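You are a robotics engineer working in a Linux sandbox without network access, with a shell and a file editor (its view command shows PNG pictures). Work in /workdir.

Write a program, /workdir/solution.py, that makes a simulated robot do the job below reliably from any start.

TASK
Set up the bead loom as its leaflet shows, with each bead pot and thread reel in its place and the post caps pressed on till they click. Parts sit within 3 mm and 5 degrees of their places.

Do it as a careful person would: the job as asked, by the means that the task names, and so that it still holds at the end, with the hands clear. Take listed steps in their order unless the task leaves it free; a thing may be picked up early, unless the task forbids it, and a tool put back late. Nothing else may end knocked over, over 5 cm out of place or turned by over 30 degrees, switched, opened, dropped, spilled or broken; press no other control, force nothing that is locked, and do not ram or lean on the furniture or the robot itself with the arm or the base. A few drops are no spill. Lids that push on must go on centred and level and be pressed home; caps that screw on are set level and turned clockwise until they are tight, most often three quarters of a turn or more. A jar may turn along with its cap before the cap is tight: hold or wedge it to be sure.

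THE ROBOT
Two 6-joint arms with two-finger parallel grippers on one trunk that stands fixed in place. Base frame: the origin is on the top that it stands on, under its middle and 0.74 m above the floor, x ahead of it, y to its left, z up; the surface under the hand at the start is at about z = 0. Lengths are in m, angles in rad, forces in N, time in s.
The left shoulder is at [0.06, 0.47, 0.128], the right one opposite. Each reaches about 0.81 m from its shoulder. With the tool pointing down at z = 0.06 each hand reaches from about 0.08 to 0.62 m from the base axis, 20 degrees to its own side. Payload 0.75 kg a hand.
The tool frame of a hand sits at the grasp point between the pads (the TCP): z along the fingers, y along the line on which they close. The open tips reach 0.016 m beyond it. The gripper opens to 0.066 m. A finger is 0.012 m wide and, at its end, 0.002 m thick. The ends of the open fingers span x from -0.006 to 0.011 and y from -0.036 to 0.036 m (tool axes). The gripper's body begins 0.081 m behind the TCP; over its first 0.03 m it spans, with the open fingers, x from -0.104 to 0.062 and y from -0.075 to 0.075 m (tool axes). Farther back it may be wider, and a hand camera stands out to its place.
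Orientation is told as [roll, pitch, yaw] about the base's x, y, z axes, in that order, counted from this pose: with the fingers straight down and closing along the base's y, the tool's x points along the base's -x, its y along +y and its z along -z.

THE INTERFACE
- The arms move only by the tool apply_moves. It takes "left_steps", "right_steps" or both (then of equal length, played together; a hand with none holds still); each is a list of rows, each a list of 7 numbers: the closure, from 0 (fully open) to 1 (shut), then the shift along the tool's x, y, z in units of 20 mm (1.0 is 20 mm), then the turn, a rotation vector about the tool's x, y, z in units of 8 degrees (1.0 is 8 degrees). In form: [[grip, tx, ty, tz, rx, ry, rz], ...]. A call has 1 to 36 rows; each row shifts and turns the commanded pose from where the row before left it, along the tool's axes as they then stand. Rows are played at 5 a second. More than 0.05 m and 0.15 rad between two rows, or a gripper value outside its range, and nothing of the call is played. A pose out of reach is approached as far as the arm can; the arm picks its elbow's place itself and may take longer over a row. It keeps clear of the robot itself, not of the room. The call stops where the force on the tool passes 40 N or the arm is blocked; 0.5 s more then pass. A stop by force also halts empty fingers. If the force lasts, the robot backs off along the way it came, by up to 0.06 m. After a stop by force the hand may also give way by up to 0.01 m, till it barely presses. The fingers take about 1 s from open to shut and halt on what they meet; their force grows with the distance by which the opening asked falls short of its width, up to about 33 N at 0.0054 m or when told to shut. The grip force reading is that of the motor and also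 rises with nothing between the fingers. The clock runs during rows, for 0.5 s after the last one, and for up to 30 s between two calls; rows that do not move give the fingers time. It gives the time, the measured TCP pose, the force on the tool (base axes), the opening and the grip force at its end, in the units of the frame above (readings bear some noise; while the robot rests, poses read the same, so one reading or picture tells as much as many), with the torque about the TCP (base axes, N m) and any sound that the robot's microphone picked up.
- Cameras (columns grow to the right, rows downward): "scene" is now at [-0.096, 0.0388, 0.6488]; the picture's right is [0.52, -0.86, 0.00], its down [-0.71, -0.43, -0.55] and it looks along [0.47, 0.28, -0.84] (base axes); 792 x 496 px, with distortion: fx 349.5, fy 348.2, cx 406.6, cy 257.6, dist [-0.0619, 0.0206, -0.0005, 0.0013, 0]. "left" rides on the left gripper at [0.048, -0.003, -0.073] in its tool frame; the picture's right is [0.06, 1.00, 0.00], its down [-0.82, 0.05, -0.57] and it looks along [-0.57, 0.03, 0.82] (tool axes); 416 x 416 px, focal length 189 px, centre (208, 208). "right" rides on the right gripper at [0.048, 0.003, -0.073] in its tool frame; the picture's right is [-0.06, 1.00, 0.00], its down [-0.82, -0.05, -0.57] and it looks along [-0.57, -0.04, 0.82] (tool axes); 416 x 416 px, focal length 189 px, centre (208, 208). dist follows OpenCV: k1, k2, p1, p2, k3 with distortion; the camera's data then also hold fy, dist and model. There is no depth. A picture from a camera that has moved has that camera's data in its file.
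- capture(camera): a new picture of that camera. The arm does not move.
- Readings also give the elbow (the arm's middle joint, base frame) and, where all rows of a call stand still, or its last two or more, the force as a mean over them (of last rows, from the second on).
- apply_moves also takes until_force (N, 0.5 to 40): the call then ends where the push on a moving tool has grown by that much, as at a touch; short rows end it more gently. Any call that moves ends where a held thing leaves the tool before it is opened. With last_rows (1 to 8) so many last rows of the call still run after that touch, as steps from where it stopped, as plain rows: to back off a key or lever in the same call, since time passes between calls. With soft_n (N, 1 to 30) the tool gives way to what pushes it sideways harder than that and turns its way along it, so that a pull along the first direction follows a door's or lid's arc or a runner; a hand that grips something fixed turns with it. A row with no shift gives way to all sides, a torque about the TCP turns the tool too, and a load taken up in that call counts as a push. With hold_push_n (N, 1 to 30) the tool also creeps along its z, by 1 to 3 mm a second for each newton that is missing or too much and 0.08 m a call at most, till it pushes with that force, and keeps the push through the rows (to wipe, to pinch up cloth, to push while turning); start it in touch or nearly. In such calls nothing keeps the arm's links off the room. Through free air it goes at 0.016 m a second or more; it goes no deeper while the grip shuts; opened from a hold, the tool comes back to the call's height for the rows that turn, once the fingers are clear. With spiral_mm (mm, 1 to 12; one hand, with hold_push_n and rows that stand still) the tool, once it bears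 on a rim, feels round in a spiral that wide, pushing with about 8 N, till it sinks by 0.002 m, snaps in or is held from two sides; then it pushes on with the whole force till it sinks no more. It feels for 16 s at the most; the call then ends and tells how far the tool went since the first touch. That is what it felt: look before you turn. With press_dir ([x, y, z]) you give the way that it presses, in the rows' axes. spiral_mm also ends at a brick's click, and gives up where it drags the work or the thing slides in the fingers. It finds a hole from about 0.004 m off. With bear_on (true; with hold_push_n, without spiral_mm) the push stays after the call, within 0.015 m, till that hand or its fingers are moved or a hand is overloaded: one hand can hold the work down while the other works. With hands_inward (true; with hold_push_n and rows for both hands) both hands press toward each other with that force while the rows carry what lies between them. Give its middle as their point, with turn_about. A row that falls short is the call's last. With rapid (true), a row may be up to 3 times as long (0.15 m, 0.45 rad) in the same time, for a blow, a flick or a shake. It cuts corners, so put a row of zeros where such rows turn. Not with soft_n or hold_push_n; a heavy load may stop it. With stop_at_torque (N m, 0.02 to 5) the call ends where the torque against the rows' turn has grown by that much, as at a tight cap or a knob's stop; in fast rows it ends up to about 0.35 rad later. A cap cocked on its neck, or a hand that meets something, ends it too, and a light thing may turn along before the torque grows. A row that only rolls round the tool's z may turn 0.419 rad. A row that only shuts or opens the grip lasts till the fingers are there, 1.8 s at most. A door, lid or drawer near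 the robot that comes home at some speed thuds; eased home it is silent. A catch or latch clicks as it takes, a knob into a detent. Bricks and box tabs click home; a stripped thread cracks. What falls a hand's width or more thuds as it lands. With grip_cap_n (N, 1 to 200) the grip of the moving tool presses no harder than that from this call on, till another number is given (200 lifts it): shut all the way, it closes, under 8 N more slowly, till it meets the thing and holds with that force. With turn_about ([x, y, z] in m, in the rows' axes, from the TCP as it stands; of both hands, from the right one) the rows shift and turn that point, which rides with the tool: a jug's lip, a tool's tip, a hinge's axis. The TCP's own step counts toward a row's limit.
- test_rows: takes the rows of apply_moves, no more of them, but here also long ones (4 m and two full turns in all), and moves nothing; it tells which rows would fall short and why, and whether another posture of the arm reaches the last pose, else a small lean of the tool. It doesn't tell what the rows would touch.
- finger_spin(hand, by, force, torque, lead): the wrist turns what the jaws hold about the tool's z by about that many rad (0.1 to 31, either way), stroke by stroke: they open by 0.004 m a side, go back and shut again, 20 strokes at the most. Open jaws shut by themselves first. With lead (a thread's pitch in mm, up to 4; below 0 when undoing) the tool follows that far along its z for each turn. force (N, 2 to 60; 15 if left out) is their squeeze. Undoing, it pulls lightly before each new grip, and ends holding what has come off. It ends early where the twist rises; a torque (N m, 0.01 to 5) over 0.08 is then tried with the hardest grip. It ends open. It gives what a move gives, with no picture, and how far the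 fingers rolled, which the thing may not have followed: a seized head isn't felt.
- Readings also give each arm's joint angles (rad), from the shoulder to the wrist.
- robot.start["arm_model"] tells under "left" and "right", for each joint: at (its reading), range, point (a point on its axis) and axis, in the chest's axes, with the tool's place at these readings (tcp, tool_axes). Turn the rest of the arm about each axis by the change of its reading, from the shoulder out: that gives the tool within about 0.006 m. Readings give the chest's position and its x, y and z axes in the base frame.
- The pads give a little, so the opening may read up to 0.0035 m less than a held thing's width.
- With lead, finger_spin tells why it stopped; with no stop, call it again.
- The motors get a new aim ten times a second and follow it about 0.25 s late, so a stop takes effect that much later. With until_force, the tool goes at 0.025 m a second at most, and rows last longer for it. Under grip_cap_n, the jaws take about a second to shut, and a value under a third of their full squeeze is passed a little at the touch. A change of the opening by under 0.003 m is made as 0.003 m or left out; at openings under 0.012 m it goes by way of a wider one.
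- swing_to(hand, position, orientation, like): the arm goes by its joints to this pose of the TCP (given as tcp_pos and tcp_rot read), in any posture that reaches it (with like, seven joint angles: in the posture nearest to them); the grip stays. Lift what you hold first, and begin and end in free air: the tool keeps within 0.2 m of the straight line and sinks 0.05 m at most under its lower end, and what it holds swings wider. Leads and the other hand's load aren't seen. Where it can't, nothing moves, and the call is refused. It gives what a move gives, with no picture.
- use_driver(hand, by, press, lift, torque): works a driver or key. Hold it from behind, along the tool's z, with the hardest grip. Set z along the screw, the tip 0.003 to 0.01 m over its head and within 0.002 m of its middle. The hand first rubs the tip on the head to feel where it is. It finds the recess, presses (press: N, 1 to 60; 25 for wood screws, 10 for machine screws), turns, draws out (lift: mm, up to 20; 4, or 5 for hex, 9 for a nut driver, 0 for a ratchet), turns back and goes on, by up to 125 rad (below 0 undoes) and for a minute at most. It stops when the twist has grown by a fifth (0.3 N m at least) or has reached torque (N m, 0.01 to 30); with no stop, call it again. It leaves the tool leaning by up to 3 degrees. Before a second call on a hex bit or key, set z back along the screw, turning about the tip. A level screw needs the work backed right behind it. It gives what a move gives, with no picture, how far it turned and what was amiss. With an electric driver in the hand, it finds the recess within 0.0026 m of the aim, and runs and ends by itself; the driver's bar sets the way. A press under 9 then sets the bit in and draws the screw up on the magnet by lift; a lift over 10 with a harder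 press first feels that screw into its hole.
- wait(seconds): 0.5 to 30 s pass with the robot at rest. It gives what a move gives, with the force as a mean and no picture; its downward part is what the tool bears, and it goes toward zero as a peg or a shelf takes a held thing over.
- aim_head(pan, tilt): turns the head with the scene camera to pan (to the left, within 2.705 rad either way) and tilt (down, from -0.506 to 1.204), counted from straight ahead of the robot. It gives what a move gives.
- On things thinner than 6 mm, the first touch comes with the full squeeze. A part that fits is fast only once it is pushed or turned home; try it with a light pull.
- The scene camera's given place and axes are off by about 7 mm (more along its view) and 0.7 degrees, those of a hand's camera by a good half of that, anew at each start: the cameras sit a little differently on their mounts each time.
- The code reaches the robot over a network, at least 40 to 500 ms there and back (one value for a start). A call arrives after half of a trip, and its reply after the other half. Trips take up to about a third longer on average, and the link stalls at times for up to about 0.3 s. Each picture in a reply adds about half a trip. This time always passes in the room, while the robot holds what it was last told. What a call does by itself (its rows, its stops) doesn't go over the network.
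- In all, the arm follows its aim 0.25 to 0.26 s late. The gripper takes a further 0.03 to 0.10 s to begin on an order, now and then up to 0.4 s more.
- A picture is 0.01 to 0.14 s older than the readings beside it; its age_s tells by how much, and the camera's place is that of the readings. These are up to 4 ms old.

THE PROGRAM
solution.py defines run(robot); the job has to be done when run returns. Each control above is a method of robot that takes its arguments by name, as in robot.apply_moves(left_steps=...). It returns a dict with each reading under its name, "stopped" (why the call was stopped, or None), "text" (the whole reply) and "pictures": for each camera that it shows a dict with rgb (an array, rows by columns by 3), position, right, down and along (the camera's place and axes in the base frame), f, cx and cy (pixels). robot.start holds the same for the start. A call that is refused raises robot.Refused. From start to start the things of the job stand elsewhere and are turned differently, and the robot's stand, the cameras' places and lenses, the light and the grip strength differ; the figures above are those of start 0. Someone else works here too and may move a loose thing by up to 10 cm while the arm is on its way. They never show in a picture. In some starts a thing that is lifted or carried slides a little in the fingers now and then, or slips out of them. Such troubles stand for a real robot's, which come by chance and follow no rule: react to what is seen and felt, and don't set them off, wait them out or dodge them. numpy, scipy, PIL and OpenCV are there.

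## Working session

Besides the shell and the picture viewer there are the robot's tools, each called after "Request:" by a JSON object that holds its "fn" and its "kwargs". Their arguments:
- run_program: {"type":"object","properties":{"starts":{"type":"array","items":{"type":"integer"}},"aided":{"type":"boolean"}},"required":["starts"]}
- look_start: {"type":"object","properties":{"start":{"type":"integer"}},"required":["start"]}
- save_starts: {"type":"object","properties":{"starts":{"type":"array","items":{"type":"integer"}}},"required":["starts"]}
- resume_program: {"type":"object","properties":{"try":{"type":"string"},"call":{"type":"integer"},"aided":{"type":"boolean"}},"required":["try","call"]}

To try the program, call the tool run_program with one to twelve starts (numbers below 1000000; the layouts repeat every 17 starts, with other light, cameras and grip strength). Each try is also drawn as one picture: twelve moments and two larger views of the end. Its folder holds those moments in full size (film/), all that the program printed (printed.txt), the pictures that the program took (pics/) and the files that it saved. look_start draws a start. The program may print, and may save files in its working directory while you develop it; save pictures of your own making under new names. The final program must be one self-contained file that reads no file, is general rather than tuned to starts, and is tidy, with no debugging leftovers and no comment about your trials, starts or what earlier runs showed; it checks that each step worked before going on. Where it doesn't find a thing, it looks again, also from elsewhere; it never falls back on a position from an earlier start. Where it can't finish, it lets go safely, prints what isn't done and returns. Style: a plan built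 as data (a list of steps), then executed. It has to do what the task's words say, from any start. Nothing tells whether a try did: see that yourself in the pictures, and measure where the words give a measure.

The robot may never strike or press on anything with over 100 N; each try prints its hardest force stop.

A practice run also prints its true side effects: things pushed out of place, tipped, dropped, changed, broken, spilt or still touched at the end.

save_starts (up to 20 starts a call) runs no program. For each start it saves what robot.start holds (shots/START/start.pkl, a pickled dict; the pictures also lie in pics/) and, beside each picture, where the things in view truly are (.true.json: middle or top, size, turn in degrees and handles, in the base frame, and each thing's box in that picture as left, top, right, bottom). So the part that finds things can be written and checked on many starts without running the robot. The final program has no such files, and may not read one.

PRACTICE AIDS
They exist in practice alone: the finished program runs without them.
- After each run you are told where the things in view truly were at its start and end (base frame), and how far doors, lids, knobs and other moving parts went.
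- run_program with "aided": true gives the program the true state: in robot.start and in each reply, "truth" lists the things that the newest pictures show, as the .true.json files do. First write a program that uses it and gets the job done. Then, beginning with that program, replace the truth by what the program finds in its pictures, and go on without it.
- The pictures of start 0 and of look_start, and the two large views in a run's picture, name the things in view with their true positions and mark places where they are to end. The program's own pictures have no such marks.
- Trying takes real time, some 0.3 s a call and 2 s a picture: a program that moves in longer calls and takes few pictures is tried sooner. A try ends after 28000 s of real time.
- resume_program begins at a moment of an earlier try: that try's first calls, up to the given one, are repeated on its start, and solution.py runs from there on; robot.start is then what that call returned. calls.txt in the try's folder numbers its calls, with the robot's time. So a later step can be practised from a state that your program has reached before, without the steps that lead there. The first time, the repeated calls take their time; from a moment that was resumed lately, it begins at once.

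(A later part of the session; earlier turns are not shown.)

Request:
{"fn": "run_program", "kwargs": {"starts": [17,3,9,10,12,13,15,4], "aided": true}}

```text
start 17: the program ran to its end; ended at 1486 s after 777 calls; force stops 1, the hardest at 41 N; side effects: none; picture: runs/015_start17/film.png
truly, at the start (base frame, m): loom base middle [0.169, 0.245, 0.024], turned 0.0 degrees; slotted post middle [0.383, 0.522, 0.032], turned -20.0 degrees; slotted post middle [0.257, 0.52, 0.032], turned 60.0 degrees; slotted post middle [0.294, 0.09, 0.032], turned 66.0 degrees; slotted post middle [0.208, 0.453, 0.032], turned -132.0 degrees; warp roller middle [0.126, 0.092, 0.012], turned -93.0 degrees; warp comb middle [0.308, 0.365, 0.03], turned -73.0 degrees; warp roller middle [0.401, 0.105, 0.012], turned -157.0 degrees; warp comb middle [0.317, 0.492, 0.03], turned -167.0 degrees; red bead pot middle [0.436, -0.01, 0.014], turned -68.0 degrees; white bead pot middle [0.398, 0.241, 0.014], turned -177.0 degrees; blue bead pot middle [0.111, -0.014, 0.014], turned 67.0 degrees; black thread reel middle [0.304, -0.164, 0.019], turned 146.0 degrees; yellow thread reel middle [0.527, 0.388, 0.019], turned -54.0 degrees; post cap middle [0.312, 0.016, 0.008], turned 2.0 degrees; post cap middle [0.196, -0.027, 0.008], turned -73.0 degrees
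truly, at the end (base frame, m): loom base middle [0.231, 0.294, 0.024], turned 29.0 degrees; slotted post middle [0.126, 0.184, 0.051], turned 29.0 degrees; slotted post middle [0.38, 0.324, 0.051], turned -151.0 degrees; slotted post middle [0.082, 0.264, 0.051], turned 29.0 degrees; slotted post middle [0.336, 0.405, 0.051], turned -151.0 degrees; warp roller middle [0.358, 0.364, 0.061], turned -151.0 degrees; warp comb middle [0.32, 0.344, 0.049], turned -151.0 degrees; warp roller middle [0.104, 0.224, 0.061], turned -152.0 degrees; warp comb middle [0.141, 0.245, 0.049], turned -151.0 degrees; red bead pot middle [0.194, 0.245, 0.033], turned -165.0 degrees; white bead pot middle [0.243, 0.272, 0.033], turned -152.0 degrees; blue bead pot middle [0.293, 0.299, 0.033], turned 24.0 degrees; black thread reel middle [0.182, 0.309, 0.038], turned 30.0 degrees; yellow thread reel middle [0.244, 0.342, 0.038], turned 173.0 degrees; post cap middle [0.126, 0.184, 0.083], turned -151.0 degrees; post cap middle [0.38, 0.324, 0.083], turned 29.0 degrees
comb at 102, 0 mm: the comb is not where it was
cap at 145, -46 mm: 32 is not a number from 1 to 30
cap at 145, -46 mm: 32 is not a number from 1 to 30
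cap at 145, -46 mm: 32 is not a number from 1 to 30
cap at 145, -46 mm: 32 is not a number from 1 to 30
cap at 145, -46 mm: 32 is not a number from 1 to 30
cap at 145, -46 mm: 32 is not a number from 1 to 30
cap at 145, 46 mm: 32 is not a number from 1 to 30
cap at 145, 46 mm: 32 is not a number from 1 to 30
cap at 145, 46 mm: 32 is not a number from 1 to 30
cap at 145, 46 mm: 32 is not a number from 1 to 30
cap at 145, 46 mm: 32 is not a number from 1 to 30
cap at 145, 46 mm: 32 is not a number from 1 to 30
Not done: post at -145, -46 mm; post at -145, 46 mm; post at 145, -46 mm; cap at 145, 46 mm

start 3: the program ran to its end; ended at 344 s after 209 calls; force stops 0; side effects: loom cap0 is still touched; picture: runs/015_start3/film.png
truly, at the start (base frame, m): loom base middle [0.263, 0.211, 0.024], turned -92.0 degrees; slotted post middle [0.282, 0.492, 0.032], turned 41.0 degrees; slotted post middle [0.37, 0.466, 0.032], turned 2.0 degrees; slotted post middle [0.493, 0.5, 0.032], turned 103.0 degrees; slotted post middle [0.113, 0.201, 0.032], turned 131.0 degrees; warp roller middle [0.387, 0.269, 0.012], turned -3.0 degrees; warp comb middle [0.105, 0.297, 0.03], turned 159.0 degrees; warp roller middle [0.374, 0.077, 0.012], turned -6.0 degrees; warp comb middle [0.441, 0.32, 0.03], turned 11.0 degrees; red bead pot middle [0.211, -0.041, 0.014], turned 34.0 degrees; white bead pot middle [0.375, -0.062, 0.014], turned -3.0 degrees; blue bead pot middle [0.432, -0.076, 0.014], turned 87.0 degrees; black thread reel middle [0.43, 0.131, 0.019], turned -133.0 degrees; yellow thread reel middle [0.374, 0.395, 0.019], turned -70.0 degrees; post cap middle [0.44, 0.06, 0.008], turned 15.0 degrees; post cap middle [0.13, -0.055, 0.008],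 turned -84.0 degrees
truly, at the end (base frame, m): loom base middle [0.263, 0.211, 0.024], turned -92.0 degrees; slotted post middle [0.282, 0.492, 0.032], turned 41.0 degrees; slotted post middle [0.304, 0.064, 0.051], turned -92.0 degrees; slotted post middle [0.113, 0.201, 0.032], turned 131.0 degrees; warp roller middle [0.387, 0.269, 0.012], turned -3.0 degrees; warp comb middle [0.105, 0.297, 0.03], turned 159.0 degrees; warp roller middle [0.374, 0.077, 0.012], turned -6.0 degrees; warp comb middle [0.441, 0.32, 0.03], turned 11.0 degrees; red bead pot middle [0.211, -0.041, 0.014], turned 34.0 degrees; white bead pot middle [0.375, -0.062, 0.014], turned -3.0 degrees; blue bead pot middle [0.432, -0.076, 0.014], turned 87.0 degrees; black thread reel middle [0.43, 0.131, 0.019], turned -133.0 degrees; yellow thread reel middle [0.374, 0.395, 0.019], turned -70.0 degrees; post cap middle [0.305, 0.061, 0.127], turned -93.0 degrees; post cap middle [0.13, -0.055, 0.008], turned -84.0 degrees; post cap middle [0.127, 0.122, 0.008], turned 52.0 degrees

start 9: the program ran to its end; ended at 354 s after 209 calls; force stops 0; side effects: loom cap0 is still touched; picture: runs/015_start9/film.png
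truly, at the start (base frame, m): loom base middle [0.286, 0.142, 0.024], turned -92.0 degrees; slotted post middle [0.073, 0.16, 0.032], turned -41.0 degrees; slotted post middle [0.136, 0.061, 0.032], turned -28.0 degrees; slotted post middle [0.324, 0.417, 0.032], turned -147.0 degrees; slotted post middle [0.186, 0.434, 0.032], turned 89.0 degrees; warp roller middle [0.394, 0.229, 0.012], turned 5.0 degrees; warp comb middle [0.431, 0.37, 0.03], turned -152.0 degrees; warp roller middle [0.392, 0.025, 0.012], turned 3.0 degrees; warp comb middle [0.382, 0.508, 0.03], turned -148.0 degrees; red bead pot middle [0.34, -0.1, 0.014], turned -58.0 degrees; white bead pot middle [0.371, -0.176, 0.014], turned 100.0 degrees; blue bead pot middle [0.459, -0.1, 0.014], turned -5.0 degrees; black thread reel middle [0.451, 0.016, 0.019], turned -62.0 degrees; yellow thread reel middle [0.456, 0.152, 0.019], turned -20.0 degrees; post cap middle [0.159, 0.179, 0.008], turned 63.0 degrees; post cap middle [0.049, -0.092, 0.008], turned 168.0 degrees
truly, at the end (base frame, m): loom base middle [0.286, 0.141, 0.024], turned -92.0 degrees; slotted post middle [0.073, 0.16, 0.032], turned -41.0 degrees; slotted post middle [0.136, 0.061, 0.032], turned -28.0 degrees; slotted post middle [0.336, 0.285, 0.051], turned -92.0 degrees; slotted post middle [0.186, 0.434, 0.032], turned 89.0 degrees; warp roller middle [0.394, 0.229, 0.012], turned 5.0 degrees; warp comb middle [0.431, 0.37, 0.03], turned -152.0 degrees; warp roller middle [0.392, 0.025, 0.012], turned 3.0 degrees; warp comb middle [0.382, 0.508, 0.03], turned -148.0 degrees; red bead pot middle [0.34, -0.1, 0.014], turned -58.0 degrees; white bead pot middle [0.371, -0.176, 0.014], turned 100.0 degrees; blue bead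 pot middle [0.459, -0.1, 0.014], turned -5.0 degrees; black thread reel middle [0.451, 0.016, 0.019], turned -62.0 degrees; yellow thread reel middle [0.456, 0.152, 0.019], turned -20.0 degrees; post cap middle [0.337, 0.286, 0.136], turned 88.0 degrees; post cap middle [0.049, -0.092, 0.008], turned 168.0 degrees

start 10: the program ran to its end; ended at 328 s after 209 calls; force stops 0; side effects: loom cap0 is still touched; picture: runs/015_start10/film.png
truly, at the start (base frame, m): loom base middle [0.267, 0.113, 0.024], turned -90.0 degrees; slotted post middle [0.305, 0.389, 0.032], turned -150.0 degrees; slotted post middle [0.096, 0.303, 0.032], turned -122.0 degrees; slotted post middle [0.407, 0.376, 0.032], turned 120.0 degrees; slotted post middle [0.225, 0.366, 0.032], turned -3.0 degrees; warp roller middle [0.409, 0.243, 0.012], turned 32.0 degrees; warp comb middle [0.294, 0.501, 0.03], turned 91.0 degrees; warp roller middle [0.389, 0.08, 0.012], turned -2.0 degrees; warp comb middle [0.468, 0.489, 0.03], turned 68.0 degrees; red bead pot middle [0.486, -0.173, 0.014], turned -139.0 degrees; white bead pot middle [0.278, -0.126, 0.014], turned -28.0 degrees; blue bead pot middle [0.071, -0.12, 0.014], turned -165.0 degrees; black thread reel middle [0.422, -0.099, 0.019], turned -76.0 degrees; yellow thread reel middle [0.142, 0.169, 0.019], turned -153.0 degrees; post cap middle [0.455, 0.056, 0.008], turned 1.0 degrees; post cap middle [0.219, -0.204, 0.008], turned -149.0 degrees
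truly, at the end (base frame, m): loom base middle [0.264, 0.112, 0.024], turned -90.0 degrees; slotted post middle [0.096, 0.303, 0.032], turned -122.0 degrees; slotted post middle [0.217, -0.033, 0.051], turned 89.0 degrees; slotted post middle [0.225, 0.366, 0.032], turned -3.0 degrees; warp roller middle [0.409, 0.243, 0.012], turned 32.0 degrees; warp comb middle [0.294, 0.501, 0.03], turned 91.0 degrees; warp roller middle [0.389, 0.08, 0.012], turned -2.0 degrees; warp comb middle [0.468, 0.489, 0.03], turned 68.0 degrees; red bead pot middle [0.486, -0.173, 0.014], turned -139.0 degrees; white bead pot middle [0.278, -0.126, 0.014], turned -28.0 degrees; blue bead pot middle [0.071, -0.12, 0.014], turned -165.0 degrees; black thread reel middle [0.422, -0.099, 0.019], turned -76.0 degrees; yellow thread reel middle [0.142, 0.169, 0.019], turned -153.0 degrees; post cap middle [0.208, -0.038, 0.132], turned -91.0 degrees; post cap middle [0.219, -0.204, 0.008], turned -149.0 degrees; post cap middle [0.445, -0.014, 0.008], turned -121.0 degrees

start 12: the program ran to its end; ended at 393 s after 208 calls; force stops 0; side effects: loom cap1 is still touched; picture: runs/015_start12/film.png
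truly, at the start (base frame, m): loom base middle [0.27, 0.13, 0.024], turned -90.0 degrees; slotted post middle [0.308, 0.424, 0.032], turned 71.0 degrees; slotted post middle [0.147, 0.344, 0.032], turned 86.0 degrees; slotted post middle [0.351, 0.364, 0.032], turned -133.0 degrees; slotted post middle [0.366, 0.53, 0.032], turned -6.0 degrees; warp roller middle [0.44, 0.171, 0.012], turned 3.0 degrees; warp comb middle [0.213, 0.484, 0.03], turned 30.0 degrees; warp roller middle [0.411, -0.001, 0.012], turned -4.0 degrees; warp comb middle [0.42, 0.418, 0.03], turned 95.0 degrees; red bead pot middle [0.49, -0.207, 0.014], turned -108.0 degrees; white bead pot middle [0.098, -0.02, 0.014], turned 93.0 degrees; blue bead pot middle [0.26, -0.129, 0.014], turned -69.0 degrees; black thread reel middle [0.412, 0.293, 0.019], turned 112.0 degrees; yellow thread reel middle [0.414, 0.361, 0.019], turned 89.0 degrees; post cap middle [0.138, -0.094, 0.008], turned -70.0 degrees; post cap middle [0.148, 0.116, 0.008], turned -3.0 degrees
truly, at the end (base frame, m): loom base middle [0.27, 0.13, 0.024], turned -90.0 degrees; slotted post middle [0.308, 0.424, 0.032], turned 71.0 degrees; slotted post middle [0.147, 0.344, 0.032], turned 86.0 degrees; slotted post middle [0.351, 0.364, 0.032], turned -133.0 degrees; slotted post middle [0.224, 0.275, 0.051], turned -90.0 degrees; warp roller middle [0.44, 0.171, 0.012], turned 3.0 degrees; warp comb middle [0.213, 0.484, 0.03], turned 30.0 degrees; warp roller middle [0.411, -0.001, 0.012], turned -4.0 degrees; warp comb middle [0.42, 0.418, 0.03], turned 95.0 degrees; red bead pot middle [0.49, -0.207, 0.014], turned -108.0 degrees; white bead pot middle [0.098, -0.02, 0.014], turned 93.0 degrees; blue bead pot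 middle [0.26, -0.129, 0.014], turned -69.0 degrees; black thread reel middle [0.412, 0.293, 0.019], turned 112.0 degrees; yellow thread reel middle [0.414, 0.361, 0.019], turned 89.0 degrees; post cap middle [0.138, -0.094, 0.008], turned -70.0 degrees; post cap middle [0.225, 0.273, 0.125], turned -90.0 degrees

start 13: the program ran to its end; ended at 222 s after 135 calls; force stops 0; side effects: loom cap0 is still touched; picture: runs/015_start13/film.png
truly, at the start (base frame, m): loom base middle [0.279, 0.159, 0.024], turned -92.0 degrees; slotted post middle [0.476, 0.369, 0.032], turned 20.0 degrees; slotted post middle [0.026, 0.276, 0.032], turned -141.0 degrees; slotted post middle [0.06, 0.199, 0.032], turned -99.0 degrees; slotted post middle [0.314, 0.465, 0.032], turned 94.0 degrees; warp roller middle [0.425, 0.226, 0.012], turned -4.0 degrees; warp comb middle [0.252, 0.546, 0.03], turned -83.0 degrees; warp roller middle [0.385, 0.035, 0.012], turned 0.0 degrees; warp comb middle [0.434, 0.461, 0.03], turned -159.0 degrees; red bead pot middle [0.061, -0.111, 0.014], turned 28.0 degrees; white bead pot middle [0.263, -0.145, 0.014], turned 72.0 degrees; blue bead pot middle [0.344, -0.111, 0.014], turned 123.0 degrees; black thread reel middle [0.195, -0.048, 0.019], turned 27.0 degrees; yellow thread reel middle [0.43, 0.037, 0.019], turned 78.0 degrees; post cap middle [0.205, -0.108, 0.008], turned 4.0 degrees; post cap middle [0.416, -0.154, 0.008], turned -51.0 degrees
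truly, at the end (base frame, m): loom base middle [0.279, 0.159, 0.024], turned -92.0 degrees; slotted post middle [0.476, 0.369, 0.032], turned 20.0 degrees; slotted post middle [0.026, 0.276, 0.032], turned -141.0 degrees; slotted post middle [0.06, 0.199, 0.032], turned -99.0 degrees; slotted post middle [0.33, 0.302, 0.051], turned 88.0 degrees; warp roller middle [0.425, 0.226, 0.012], turned -4.0 degrees; warp comb middle [0.252, 0.546, 0.03], turned -83.0 degrees; warp roller middle [0.385, 0.035, 0.012], turned 0.0 degrees; warp comb middle [0.434, 0.461, 0.03], turned -159.0 degrees; red bead pot middle [0.061, -0.111, 0.014], turned 28.0 degrees; white bead pot middle [0.263, -0.145, 0.014], turned 72.0 degrees; blue bead pot middle [0.344, -0.111, 0.014], turned 123.0 degrees; black thread reel middle [0.195, -0.048, 0.019], turned 27.0 degrees; yellow thread reel middle [0.43, 0.037, 0.019], turned 78.0 degrees; post cap middle [0.333, 0.3, 0.131], turned 88.0 degrees; post cap middle [0.416, -0.154, 0.008], turned -51.0 degrees

start 15: the program ran to its end; ended at 330 s after 202 calls; force stops 0; side effects: loom cap0 is still touched; picture: runs/015_start15/film.png
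truly, at the start (base frame, m): loom base middle [0.27, 0.13, 0.024], turned -90.0 degrees; slotted post middle [0.47, 0.376, 0.032], turned -115.0 degrees; slotted post middle [0.07, 0.318, 0.032], turned 47.0 degrees; slotted post middle [0.134, 0.185, 0.032], turned 67.0 degrees; slotted post middle [0.127, 0.302, 0.032], turned 50.0 degrees; warp roller middle [0.448, 0.176, 0.012], turned -7.0 degrees; warp comb middle [0.368, 0.459, 0.03], turned 117.0 degrees; warp roller middle [0.367, -0.02, 0.012], turned 2.0 degrees; warp comb middle [0.248, 0.527, 0.03], turned -35.0 degrees; red bead pot middle [0.361, -0.157, 0.014], turned -81.0 degrees; white bead pot middle [0.471, -0.199, 0.014], turned -155.0 degrees; blue bead pot middle [0.43, -0.117, 0.014], turned 162.0 degrees; black thread reel middle [0.132, 0.008, 0.019], turned 56.0 degrees; yellow thread reel middle [0.425, 0.296, 0.019], turned 95.0 degrees; post cap middle [0.462, -0.033, 0.008], turned -97.0 degrees; post cap middle [0.239, -0.213, 0.008], turned -36.0 degrees
truly, at the end (base frame, m): loom base middle [0.27, 0.13, 0.024], turned -90.0 degrees; slotted post middle [0.316, -0.015, 0.051], turned 90.0 degrees; slotted post middle [0.07, 0.318, 0.032], turned 47.0 degrees; slotted post middle [0.134, 0.185, 0.032], turned 67.0 degrees; slotted post middle [0.127, 0.302, 0.032], turned 50.0 degrees; warp roller middle [0.448, 0.176, 0.012], turned -7.0 degrees; warp comb middle [0.368, 0.459, 0.03], turned 117.0 degrees; warp roller middle [0.367, -0.02, 0.012], turned 2.0 degrees; warp comb middle [0.248, 0.527, 0.03], turned -35.0 degrees; red bead pot middle [0.361, -0.157, 0.014], turned -81.0 degrees; white bead pot middle [0.471, -0.199, 0.014], turned -155.0 degrees; black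 thread reel middle [0.132, 0.008, 0.019], turned 56.0 degrees; yellow thread reel middle [0.425, 0.296, 0.019], turned 95.0 degrees; post cap middle [0.317, -0.014, 0.13], turned -90.0 degrees; post cap middle [0.239, -0.213, 0.008], turned -36.0 degrees; post cap middle [0.183, -0.093, 0.008], turned -109.0 degrees

start 4: the program ran to its end; ended at 233 s after 102 calls; force stops 0; side effects: loom cap1 is still touched; picture: runs/015_start4/film.png
truly, at the start (base frame, m): loom base middle [0.258, 0.096, 0.024], turned -87.0 degrees; slotted post middle [0.456, 0.057, 0.032], turned -163.0 degrees; slotted post middle [0.081, 0.136, 0.032], turned -5.0 degrees; slotted post middle [0.413, 0.161, 0.032], turned -74.0 degrees; slotted post middle [0.149, 0.292, 0.032], turned -169.0 degrees; warp roller middle [0.431, 0.398, 0.012], turned -6.0 degrees; warp comb middle [0.05, 0.263, 0.03], turned 4.0 degrees; warp roller middle [0.553, -0.226, 0.012], turned 163.0 degrees; warp comb middle [0.322, 0.37, 0.03], turned 163.0 degrees; red bead pot middle [0.207, -0.241, 0.014], turned -92.0 degrees; white bead pot middle [0.288, -0.148, 0.014], turned 93.0 degrees; blue bead pot middle [0.385, 0.037, 0.014], turned -90.0 degrees; black thread reel middle [0.435, -0.047, 0.019], turned -3.0 degrees; yellow thread reel middle [0.441, 0.213, 0.019], turned 31.0 degrees; post cap middle [0.436, -0.132, 0.008], turned 87.0 degrees; post cap middle [0.107, -0.248, 0.008], turned -48.0 degrees
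truly, at the end (base frame, m): loom base middle [0.258, 0.096, 0.024], turned -87.0 degrees; slotted post middle [0.456, 0.057, 0.032], turned -163.0 degrees; slotted post middle [0.081, 0.136, 0.032], turned -5.0 degrees; slotted post middle [0.204, 0.237, 0.051], turned -87.0 degrees; slotted post middle [0.149, 0.292, 0.032], turned -169.0 degrees; warp roller middle [0.431, 0.398, 0.012], turned -6.0 degrees; warp comb middle [0.05, 0.263, 0.03], turned 4.0 degrees; warp roller middle [0.553, -0.226, 0.012], turned 163.0 degrees; warp comb middle [0.322, 0.37, 0.03], turned 163.0 degrees; red bead pot middle [0.207, -0.241, 0.014], turned -92.0 degrees; white bead pot middle [0.288, -0.148, 0.014], turned 93.0 degrees; blue bead pot middle [0.385, 0.037, 0.014], turned -90.0 degrees; black thread reel middle [0.435, -0.047, 0.019], turned -3.0 degrees; yellow thread reel middle [0.441, 0.213, 0.019], turned 31.0 degrees; post cap middle [0.436, -0.132, 0.008], turned 87.0 degrees; post cap middle [0.205, 0.237, 0.083], turned 93.0 degrees
```

```bash
cd /workdir; ls; wc -l src/*.py dev/hooks.py; ls runs | tail -20; grep -h TRIAL runs/015_start*/log.txt | head -100
```

```text
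dev
pics
runs
shots
solution.py
src
start0
tmp
   144 src/a_geometry.py
   108 src/b_shapes.py
   287 src/c_vision.py
   177 src/d_finder.py
   286 src/e_arm.py
   279 src/f_room.py
   211 src/g_bench.py
   216 src/h_moves.py
   390 src/i_job.py
    94 dev/hooks.py
  2192 total
012_start15
012_start2
012_start9
013_start18
013_start19
013_start20
013_start21
013_start22
013_start23
013_start24
013_start25
014_start3
015_start10
015_start12
015_start13
015_start15
015_start17
015_start3
015_start4
015_start9
 124 c66 TRIAL C lean 12 est [-1.1 -0.1 10.1] T [-2.0 0.0 10.0] h 16 postz 51 -> [-1.8 3.9 9.2] T [-2.0 4.0 9.0] h 17 postz 51 F [-4.3, 11.7, -2.2] dt 5 [] []
 137 c75 TRIAL D lean 12 est [-0.7 0.5 9.6] T [-1.0 0.0 10.0] h 17 postz 51 -> [-0.3 1.4 7.7] T [0.0 2.0 9.0] h 17 postz 52 F [-4.3, 10.8, 0.2] dt 5 [] []
 147 c85 TRIAL A lean 12 est [1.3 0.2 12.1] T [1.0 -1.0 13.0] h 16 postz 51 -> [0.4 1.2 6.4] T [0.0 0.0 7.0] h 17 postz 51 F [4.5, -8.0, 16.3] dt 2 [] []
 172 c94 TRIAL B lean 12 est [0.5 1.8 8.7] T [1.0 1.0 10.0] h 16 postz 51 -> [5.3 1.9 0.2] T [2.0 1.0 2.0] h 17 postz 52 F [9.1, -7.4, 12.7] dt 18 [] []
 184 c104 TRIAL C lean 12 est [2.0 -1.3 9.0] T [2.0 -2.0 10.0] h 17 postz 51 -> [0.7 -0.4 6.8] T [1.0 -1.0 8.0] h 17 postz 51 F [-5.0, 12.0, -3.1] dt 4 [] []
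 197 c113 TRIAL D lean 12 est [-0.3 1.2 10.1] T [-0.0 1.0 11.0] h 17 postz 51 -> [-0.8 0.6 6.5] T [-0.0 1.0 8.0] h 16 postz 52 F [-5.7, 12.6, -2.0] dt 5 [] []
 206 c123 TRIAL A lean 12 est [2.0 0.7 10.4] T [2.0 0.0 12.0] h 17 postz 51 -> [1.2 1.8 6.4] T [1.0 1.0 8.0] h 17 postz 51 F [3.4, -6.5, 4.9] dt 1 [] []
 221 c132 TRIAL B lean 12 est [-0.7 1.8 7.8] T [0.0 1.0 9.0] h 16 postz 51 -> [-0.4 1.3 0.1] T [0.0 0.0 1.0] h 16 postz 51 F [0.5, 1.0, 3.4] dt 7 [] []
 233 c142 TRIAL C lean 12 est [-1.5 -1.9 9.1] T [-2.0 -2.0 10.0] h 16 postz 51 -> [-2.9 0.8 9.0] T [-3.0 -0.0 10.0] h 16 postz 51 F [-5.3, 11.5, -1.7] dt 5 [] []
 246 c151 TRIAL D lean 12 est [-1.1 -1.6 9.8] T [-1.0 -2.0 11.0] h 16 postz 51 -> [-0.2 -1.2 0.9] T [0.0 -1.0 2.0] h 16 postz 51 F [-3.8, 10.2, -0.1] dt 5 [] []
 255 c161 TRIAL A lean 12 est [0.2 -2.4 8.5] T [1.0 -3.0 10.0] h 17 postz 51 -> [0.5 -1.5 7.1] T [1.0 -2.0 8.0] h 16 postz 51 F [4.6, -13.3, 3.1] dt 1 [] []
 267 c170 TRIAL B lean 12 est [0.1 -2.2 12.7] T [-0.0 -3.0 14.0] h 16 postz 51 -> [-0.5 1.5 0.2] T [-0.0 1.0 1.0] h 16 postz 51 F [0.5, 0.5, 4.0] dt 4 [] []
 279 c180 TRIAL C lean 12 est [2.9 0.8 9.7] T [3.0 0.0 11.0] h 17 postz 51 -> [-0.3 0.5 5.2] T [0.0 0.0 6.0] h 16 postz 51 F [-4.7, 12.4, -2.1] dt 5 [] []
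 292 c189 TRIAL D lean 12 est [-0.1 -1.8 7.6] T [-0.0 -3.0 9.0] h 17 postz 51 -> [-1.2 -2.0 0.9] T [-1.0 -2.0 2.0] h 16 postz 51 F [-4.9, 10.3, -2.0] dt 5 [] []
 301 c199 TRIAL A lean 12 est [1.3 -1.8 9.3] T [2.0 -2.0 10.0] h 17 postz 51 -> [1.1 -1.5 7.0] T [1.0 -2.0 8.0] h 16 postz 51 F [4.0, -6.1, 16.0] dt 1 [] []
 326 c208 TRIAL B lean 12 est [-1.5 -0.9 9.1] T [-1.0 -1.0 10.0] h 16 postz 51 -> [8.9 2.2 3.8] T [4.0 1.0 5.0] h 17 postz 53 F [-2.2, 12.6, -0.9] dt 17 [] []
 133 c65 TRIAL A lean 12 est [2.4 -0.5 9.7] T [3.0 0.0 10.0] h 16 postz 51 -> [1.5 -0.7 5.1] T [3.0 -0.0 6.0] h 19 postz 51 F [1.6, -2.4, 13.1] dt 2 [] []
 162 c74 TRIAL B lean 12 est [-0.0 -0.4 10.1] T [1.0 0.0 12.0] h 17 postz 51 -> [-0.1 -0.3 -0.8] T [0.0 0.0 1.0] h 16 postz 51 F [2.0, -5.5, 11.4] dt 19 [] []
 177 c84 TRIAL C lean 12 est [0.4 0.3 10.7] T [1.0 1.0 12.0] h 16 postz 51 -> [-0.5 -1.1 6.5] T [-1.0 -0.0 8.0] h 17 postz 51 F [-5.3, 5.1, 10.6] dt 5 [] []
 193 c93 TRIAL D lean 12 est [-0.8 0.5 10.5] T [0.0 1.0 11.0] h 17 postz 51 -> [-0.0 -0.4 -0.1] T [0.0 0.0 1.0] h 17 postz 51 F [2.5, -2.5, 9.9] dt 6 [] []
 205 c103 TRIAL A lean 12 est [-1.7 -2.7 9.8] T [-1.0 -2.0 11.0] h 17 postz 51 -> [-0.4 -2.6 5.9] T [0.0 -2.0 8.0] h 17 postz 51 F [0.4, -4.2, 19.4] dt 2 [] []
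 223 c112 TRIAL B lean 12 est [0.2 -1.8 9.1] T [1.0 -1.0 10.0] h 17 postz 51 -> [-3.6 -2.4 1.2] T [-2.0 -1.0 2.0] h 18 postz 52 F [-1.3, 3.0, 1.4] dt 8 [] []
 239 c122 TRIAL C lean 12 est [1.1 -1.2 9.9] T [1.0 -1.0 11.0] h 18 postz 51 -> [-0.1 -2.6 2.4] T [-0.0 -1.0 3.0] h 17 postz 51 F [-4.1, 6.0, -0.5] dt 5 [] []
 255 c131 TRIAL D lean 12 est [0.4 0.9 10.6] T [1.0 2.0 12.0] h 17 postz 51 -> [1.1 -0.3 6.7] T [2.0 1.0 8.0] h 16 postz 51 F [2.2, -1.7, 6.8] dt 6 [] []
 267 c141 TRIAL A lean 12 est [0.3 2.5 10.4] T [1.0 3.0 11.0] h 17 postz 51 -> [0.4 -0.3 6.8] T [1.0 1.0 8.0] h 16 postz 51 F [0.8, -3.4, 17.1] dt 2 [] []
 296 c150 TRIAL B lean 12 est [1.4 0.8 10.1] T [2.0 1.0 11.0] h 16 postz 51 -> [0.5 1.2 0.4] T [-0.0 1.0 1.0] h 16 postz 51 F [4.6, -6.7, 9.5] dt 19 [] []
 312 c160 TRIAL C lean 12 est [-1.8 1.5 8.9] T [-2.0 2.0 10.0] h 16 postz 51 -> [-3.6 -0.9 6.1] T [-4.0 0.0 7.0] h 17 postz 51 F [-5.3, 4.9, 8.3] dt 5 [] []
 327 c169 TRIAL D lean 12 est [-1.2 -2.6 9.4] T [-1.0 -2.0 11.0] h 19 postz 51 -> [-0.6 -2.7 6.6] T [0.0 -2.0 8.0] h 17 postz 51 F [0.6, -2.1, 5.6] dt 6 [] []
 339 c179 TRIAL A lean 12 est [1.3 -2.2 9.9] T [2.0 -2.0 11.0] h 17 postz 51 -> [0.7 -3.7 6.8] T [1.0 -2.0 8.0] h 16 postz 51 F [-2.5, -1.4, 20.1] dt 2 [] []
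 360 c188 TRIAL B lean 12 est [-1.7 1.9 10.0] T [-2.0 2.0 11.0] h 16 postz 51 -> [-0.5 -6.0 1.2] T [0.0 -2.0 3.0] h 17 postz 52 F [-2.5, 2.6, 1.4] dt 10 [] []
 375 c198 TRIAL C lean 12 est [0.9 0.2 10.5] T [1.0 1.0 12.0] h 17 postz 51 -> [0.7 0.3 2.0] T [0.0 1.0 3.0] h 17 postz 51 F [-2.6, 4.5, -1.3] dt 5 [] []
 391 c207 TRIAL D lean 12 est [-1.8 -1.0 8.9] T [-1.0 0.0 10.0] h 17 postz 51 -> [-0.1 -0.8 0.4] T [0.0 0.0 2.0] h 17 postz 51 F [0.1, 0.3, 3.2] dt 6 [] []
 123 c66 TRIAL B lean -24 est [-2.3 2.7 10.0] T [-3.1 2.9 10.0] h 17 postz 51 -> [-7.0 5.3 7.2] T [-5.2 3.8 8.0] h 20 postz 52 F [6.6, 1.5, 11.4] dt 17 [] []
 136 c76 TRIAL C lean -24 est [0.2 1.2 9.2] T [-0.0 1.0 9.0] h 17 postz 51 -> [-3.4 0.9 7.1] T [-2.0 -0.1 8.0] h 17 postz 51 F [-3.7, 5.1, 6.2] dt 5 [] []
 149 c85 TRIAL D lean -24 est [-1.6 -1.6 10.8] T [0.0 -1.0 12.0] h 18 postz 51 -> [-3.5 0.3 0.3] T [-1.0 1.0 2.0] h 17 postz 51 F [1.9, 1.7, 4.9] dt 5 [] []
 159 c95 TRIAL A lean -24 est [0.3 1.4 10.5] T [2.0 1.1 12.0] h 18 postz 51 -> [-1.6 1.4 7.0] T [1.0 1.0 8.0] h 17 postz 51 F [1.4, -1.1, 10.1] dt 2 [] []
 184 c104 TRIAL B lean -24 est [-2.8 2.0 11.2] T [-4.0 1.9 10.0] h 18 postz 51 -> [-8.1 3.4 7.3] T [-7.1 3.8 8.0] h 19 postz 52 F [-4.2, 4.4, 9.4] dt 17 [] []
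 197 c114 TRIAL C lean -24 est [0.3 -2.7 10.2] T [0.1 -3.0 10.0] h 16 postz 51 -> [-0.8 0.2 7.4] T [0.0 0.0 8.0] h 17 postz 51 F [-1.7, 4.5, 5.4] dt 4 [] []
 210 c123 TRIAL D lean -24 est [-1.9 -1.0 10.2] T [-1.0 -0.0 10.0] h 16 postz 51 -> [-2.5 -0.6 1.2] T [-1.0 -0.0 1.0] h 17 postz 51 F [1.5, -0.7, 4.5] dt 5 [] []
 220 c133 TRIAL A lean -24 est [-0.4 2.1 10.1] T [-1.1 2.0 10.0] h 17 postz 51 -> [-2.8 1.9 7.8] T [-3.1 1.9 8.0] h 18 postz 51 F [-4.1, 1.0, 13.1] dt 1 [] []
 126 c67 TRIAL D lean -24 est [1.1 -1.3 9.4] T [-0.0 -2.0 12.0] h 16 postz 51 -> [-0.0 1.7 4.4] T [0.0 0.0 7.0] h 17 postz 51 F [4.6, 3.5, 12.6] dt 5 [] []
 137 c77 TRIAL A lean -24 est [-0.9 -1.6 9.6] T [-1.0 -2.0 12.0] h 17 postz 51 -> [-1.8 -0.2 4.3] T [-1.0 -1.0 7.0] h 17 postz 51 F [2.3, 1.6, 9.4] dt 1 [] []
 162 c86 TRIAL B lean -24 est [0.8 -1.5 9.9] T [1.0 -2.0 13.0] h 18 postz 51 -> [0.8 4.0 0.5] T [0.0 0.0 7.0] h 18 postz 52 F [-1.4, 2.3, 8.0] dt 18 [] []
 176 c96 TRIAL C lean -24 est [1.0 -1.1 9.9] T [-0.0 -1.0 12.0] h 18 postz 51 -> [-2.1 -0.3 6.2] T [-3.0 -1.0 9.0] h 17 postz 51 F [4.6, 7.2, 4.1] dt 5 [] []
 189 c105 TRIAL D lean -24 est [-0.4 -2.5 9.1] T [-1.0 -3.0 11.0] h 18 postz 51 -> [-4.1 -3.6 5.2] T [-5.0 -4.0 8.0] h 19 postz 51 F [1.9, 2.5, 11.4] dt 5 [] []
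 199 c115 TRIAL A lean -24 est [2.0 1.7 10.8] T [2.0 2.0 13.0] h 18 postz 51 -> [1.1 -0.0 5.2] T [1.0 -0.0 7.0] h 17 postz 51 F [-2.2, -2.3, 4.0] dt 2 [] []
 225 c124 TRIAL B lean -24 est [1.0 -2.6 9.8] T [-0.0 -3.0 12.0] h 18 postz 51 -> [1.8 1.0 2.7] T [1.0 -1.0 7.0] h 18 postz 52 F [-3.3, 0.1, 7.3] dt 18 [] []
 238 c134 TRIAL C lean -24 est [-1.0 1.6 10.1] T [-2.0 2.0 12.0] h 18 postz 51 -> [-2.7 4.0 6.8] T [-3.0 4.0 9.0] h 19 postz 52 F [5.2, 6.5, 4.3] dt 5 [] []
 251 c143 TRIAL D lean -24 est [-0.0 -0.7 9.4] T [1.0 -0.0 12.0] h 19 postz 51 -> [-1.8 -0.9 -1.5] T [0.0 0.0 2.0] h 18 postz 51 F [1.6, 1.5, 8.2] dt 5 [] []
 262 c153 TRIAL A lean -24 est [2.1 -2.2 10.3] T [-0.0 -2.0 11.0] h 17 postz 51 -> [1.0 -1.0 7.0] T [-0.0 -1.0 8.0] h 18 postz 51 F [1.5, -1.6, 6.9] dt 1 [] []
 277 c162 TRIAL B lean -24 est [-1.7 -1.5 9.0] T [-3.0 -1.0 11.0] h 17 postz 51 -> [-0.3 -1.1 1.6] T [-2.0 -1.0 5.0] h 23 postz 51 F [-0.8, -0.8, 0.3] dt 7 [] []
 291 c172 TRIAL C lean -24 est [-0.8 -2.4 9.0] T [1.0 -2.0 11.0] h 18 postz 51 -> [-0.5 -0.8 1.1] T [1.0 -1.0 3.0] h 18 postz 51 F [5.1, 5.7, -1.2] dt 5 [] []
 304 c181 TRIAL D lean -24 est [3.0 1.3 9.6] T [3.0 2.0 11.0] h 17 postz 51 -> [2.3 1.1 7.0] T [3.0 1.0 8.0] h 16 postz 51 F [0.0, -1.0, 4.5] dt 5 [] []
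 314 c191 TRIAL A lean -24 est [-1.8 -1.2 10.2] T [-2.0 -1.0 12.0] h 17 postz 51 -> [-1.3 -1.1 5.9] T [-1.0 -1.0 7.0] h 17 postz 51 F [0.6, -1.3, 6.3] dt 1 [] []
 327 c200 TRIAL B lean -24 est [-2.1 1.1 10.2] T [-2.0 1.0 12.0] h 17 postz 51 -> [-1.9 -0.9 0.4] T [0.0 -1.0 2.0] h 18 postz 51 F [-0.3, 0.4, 1.1] dt 5 [] []
 112 c65 TRIAL D lean -12 est [0.9 1.0 9.4] T [2.0 1.1 10.0] h 17 postz 51 -> [0.4 0.5 0.4] T [0.0 0.0 1.0] h 17 postz 51 F [-2.8, 2.7, 5.8] dt 5 [] []
 122 c75 TRIAL A lean -12 est [-0.1 -1.0 9.1] T [1.1 -2.0 10.0] h 16 postz 51 -> [1.5 -2.1 7.4] T [2.1 -2.9 8.0] h 16 postz 51 F [5.8, -5.8, 15.8] dt 2 [] []
 148 c84 TRIAL B lean -12 est [2.2 0.8 10.5] T [3.0 0.1 11.0] h 17 postz 51 -> [3.6 -1.5 2.1] T [5.0 -0.8 4.0] h 25 postz 51 F [5.5, -6.2, 9.4] dt 18 [] []
 162 c94 TRIAL C lean -12 est [-1.3 1.0 8.6] T [-0.0 1.0 9.0] h 17 postz 51 -> [-1.8 0.4 1.8] T [-1.0 -0.0 3.0] h 17 postz 51 F [-2.9, 5.4, -0.9] dt 5 [] []
 175 c103 TRIAL D lean -12 est [0.5 -0.4 10.3] T [1.0 -1.0 11.0] h 18 postz 51 -> [1.1 -0.2 0.7] T [1.0 0.0 1.0] h 17 postz 51 F [-2.1, 2.1, 7.4] dt 5 [] []
 185 c113 TRIAL A lean -12 est [-1.3 1.4 10.2] T [-1.0 1.0 11.0] h 17 postz 51 -> [-0.5 -0.1 4.4] T [1.0 0.0 5.0] h 18 postz 51 F [1.3, -2.5, 2.5] dt 1 [] []
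 201 c122 TRIAL B lean -12 est [-1.5 0.9 9.4] T [-1.0 1.0 10.0] h 18 postz 51 -> [1.9 -1.7 0.8] T [2.0 -0.9 1.0] h 17 postz 51 F [1.1, -3.0, 6.0] dt 7 [] []
 214 c132 TRIAL C lean -12 est [-0.5 -2.6 11.0] T [1.1 -3.0 12.0] h 17 postz 51 -> [-0.0 -2.6 2.2] T [1.0 -1.0 3.0] h 17 postz 52 F [-5.3, 9.8, -2.1] dt 5 [] []
 228 c141 TRIAL D lean -12 est [-0.2 1.7 10.8] T [-0.1 2.0 11.0] h 17 postz 51 -> [-0.0 1.0 7.5] T [-0.1 2.0 8.0] h 16 postz 51 F [-2.2, 3.3, 8.6] dt 5 [] []
 238 c151 TRIAL A lean -12 est [-0.7 -1.2 10.4] T [-1.0 -1.0 11.0] h 16 postz 51 -> [-0.1 -2.1 7.3] T [0.1 -2.0 8.0] h 16 postz 51 F [2.2, -3.9, 15.6] dt 1 [] []
 264 c160 TRIAL B lean -12 est [3.2 1.1 10.7] T [3.0 0.1 11.0] h 17 postz 51 -> [9.5 1.7 5.9] T [7.0 1.3 7.0] h 22 postz 52 F [-7.4, 6.4, 10.0] dt 18 [] []
 278 c170 TRIAL C lean -12 est [-0.2 1.1 8.9] T [-0.1 2.0 10.0] h 18 postz 51 -> [1.5 -0.7 7.3] T [1.0 -1.0 8.0] h 17 postz 52 F [-1.0, 3.0, 3.8] dt 5 [] []
 292 c179 TRIAL D lean -12 est [1.5 -0.9 9.9] T [1.0 0.0 11.0] h 17 postz 51 -> [2.8 -0.4 0.7] T [1.0 0.0 1.0] h 17 postz 51 F [-2.3, 2.4, 7.2] dt 5 [] []
 302 c189 TRIAL A lean -12 est [-2.8 0.1 9.9] T [-3.0 -0.1 11.0] h 17 postz 51 -> [-0.7 -0.2 7.4] T [-2.0 -0.1 8.0] h 17 postz 51 F [1.8, -2.0, 10.9] dt 2 [] []
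 328 c198 TRIAL B lean -12 est [3.4 1.2 9.5] T [3.0 1.1 10.0] h 18 postz 51 -> [9.3 1.1 5.0] T [8.0 0.4 6.0] h 22 postz 51 F [-6.6, 4.3, 9.6] dt 18 [] []
 342 c208 TRIAL C lean -12 est [0.0 0.5 10.3] T [-0.0 1.0 10.0] h 18 postz 51 -> [1.0 -2.5 8.5] T [1.1 -2.0 8.0] h 17 postz 51 F [-3.3, 7.3, 3.4] dt 5 [] []
 218 c93 TRIAL A lean 12 est [-1.6 0.4 11.0] T [-2.0 0.1 12.0] h 17 postz 51 -> [-2.2 2.0 6.4] T [-3.0 0.2 8.0] h 17 postz 51 F [2.3, 2.0, 20.3] dt 2 [] []
 232 c102 TRIAL B lean 12 est [-1.4 0.4 9.3] T [0.0 0.0 10.0] h 17 postz 51 -> [-1.6 0.8 -1.2] T [-1.0 0.1 0.0] h 17 postz 51 F [0.2, 2.0, 4.6] dt 4 ['snap'] []
 128 c65 TRIAL B lean 12 est [-0.6 1.6 9.3] T [-0.0 1.0 12.0] h 16 postz 51 -> [-0.5 -1.0 -1.3] T [0.0 0.0 2.0] h 19 postz 51 F [-3.0, 1.1, 1.6] dt 15 [] []
 142 c75 TRIAL C lean 12 est [2.7 2.0 10.6] T [2.9 2.1 14.0] h 18 postz 51 -> [-0.1 -0.0 1.9] T [1.0 0.0 5.0] h 17 postz 51 F [-2.4, 2.5, -1.9] dt 5 [] []
 156 c84 TRIAL D lean 12 est [1.9 4.2 9.7] T [2.9 4.1 12.0] h 17 postz 51 -> [0.4 2.4 4.8] T [0.9 2.0 8.0] h 16 postz 51 F [3.3, -2.0, 13.1] dt 5 [] []
 167 c94 TRIAL A lean 12 est [-1.5 2.2 9.8] T [-1.1 2.0 13.0] h 17 postz 51 -> [-2.2 2.5 5.3] T [-2.1 1.9 8.0] h 16 postz 51 F [0.3, -0.6, 12.2] dt 2 [] []
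 181 c103 TRIAL B lean 12 est [-1.1 -1.2 10.2] T [0.0 -1.0 13.0] h 16 postz 51 -> [-0.8 1.0 -1.5] T [-1.0 1.0 1.0] h 17 postz 51 F [-1.8, 2.8, 5.5] dt 5 [] []
 195 c113 TRIAL C lean 12 est [0.5 -0.2 10.3] T [1.0 0.0 13.0] h 16 postz 51 -> [-0.4 1.3 4.0] T [0.0 0.0 7.0] h 17 postz 51 F [-4.2, 3.0, 0.5] dt 5 [] []
 209 c122 TRIAL D lean 12 est [-2.5 -0.3 9.3] T [-2.0 -0.1 12.0] h 16 postz 51 -> [-1.9 -0.4 -0.3] T [0.0 -1.0 3.0] h 17 postz 51 F [1.1, 0.8, 2.5] dt 5 [] []
 220 c132 TRIAL A lean 12 est [-2.5 0.0 10.7] T [-2.0 -0.1 14.0] h 17 postz 51 -> [-2.4 0.3 4.7] T [-2.0 0.9 8.0] h 17 postz 51 F [-0.2, 0.2, 13.2] dt 2 [] []
 246 c141 TRIAL B lean 12 est [1.0 -1.9 10.2] T [1.1 -2.0 13.0] h 17 postz 51 -> [-0.4 2.4 4.1] T [0.0 -1.0 8.0] h 18 postz 52 F [4.8, -1.9, 10.2] dt 18 [] []
 261 c151 TRIAL C lean 12 est [0.9 -2.9 10.8] T [2.1 -2.9 14.0] h 18 postz 51 -> [-1.6 1.5 5.7] T [-1.1 2.0 9.0] h 18 postz 51 F [-4.5, 2.5, 8.6] dt 5 [] []
 275 c160 TRIAL D lean 12 est [-0.2 -2.2 9.0] T [0.1 -2.0 12.0] h 18 postz 51 -> [-0.1 -1.4 4.3] T [0.1 -2.0 8.0] h 17 postz 51 F [3.3, -0.3, 12.3] dt 5 [] []
 286 c170 TRIAL A lean 12 est [-2.9 0.3 10.2] T [-2.0 -0.1 13.0] h 17 postz 51 -> [-2.6 0.5 5.4] T [-2.0 -0.1 8.0] h 17 postz 51 F [0.7, 0.2, 7.6] dt 2 [] []
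 312 c179 TRIAL B lean 12 est [-1.8 1.5 9.1] T [-1.0 1.0 12.0] h 16 postz 51 -> [-6.3 1.8 0.3] T [-4.0 0.9 5.0] h 25 postz 52 F [-7.6, 8.5, 7.9] dt 18 [] []
 326 c189 TRIAL C lean 12 est [0.6 1.4 9.6] T [0.9 2.0 16.0] h 27 postz 51 -> [-2.2 1.6 6.2] T [-2.1 1.9 13.0] h 27 postz 51 F [-4.6, 3.6, 0.2] dt 5 [] []
 340 c198 TRIAL D lean 12 est [-1.2 0.1 9.4] T [-1.0 -0.0 16.0] h 28 postz 51 -> [-2.4 0.2 6.3] T [-1.0 -0.0 13.0] h 27 postz 51 F [4.7, -1.7, 12.2] dt 5 [] []
 352 c208 TRIAL A lean 12 est [1.3 -1.7 9.2] T [2.1 -1.9 16.0] h 27 postz 51 -> [-1.2 -1.1 6.0] T [0.0 -1.0 13.0] h 26 postz 51 F [4.2, -1.8, 15.7] dt 2 [] []
```

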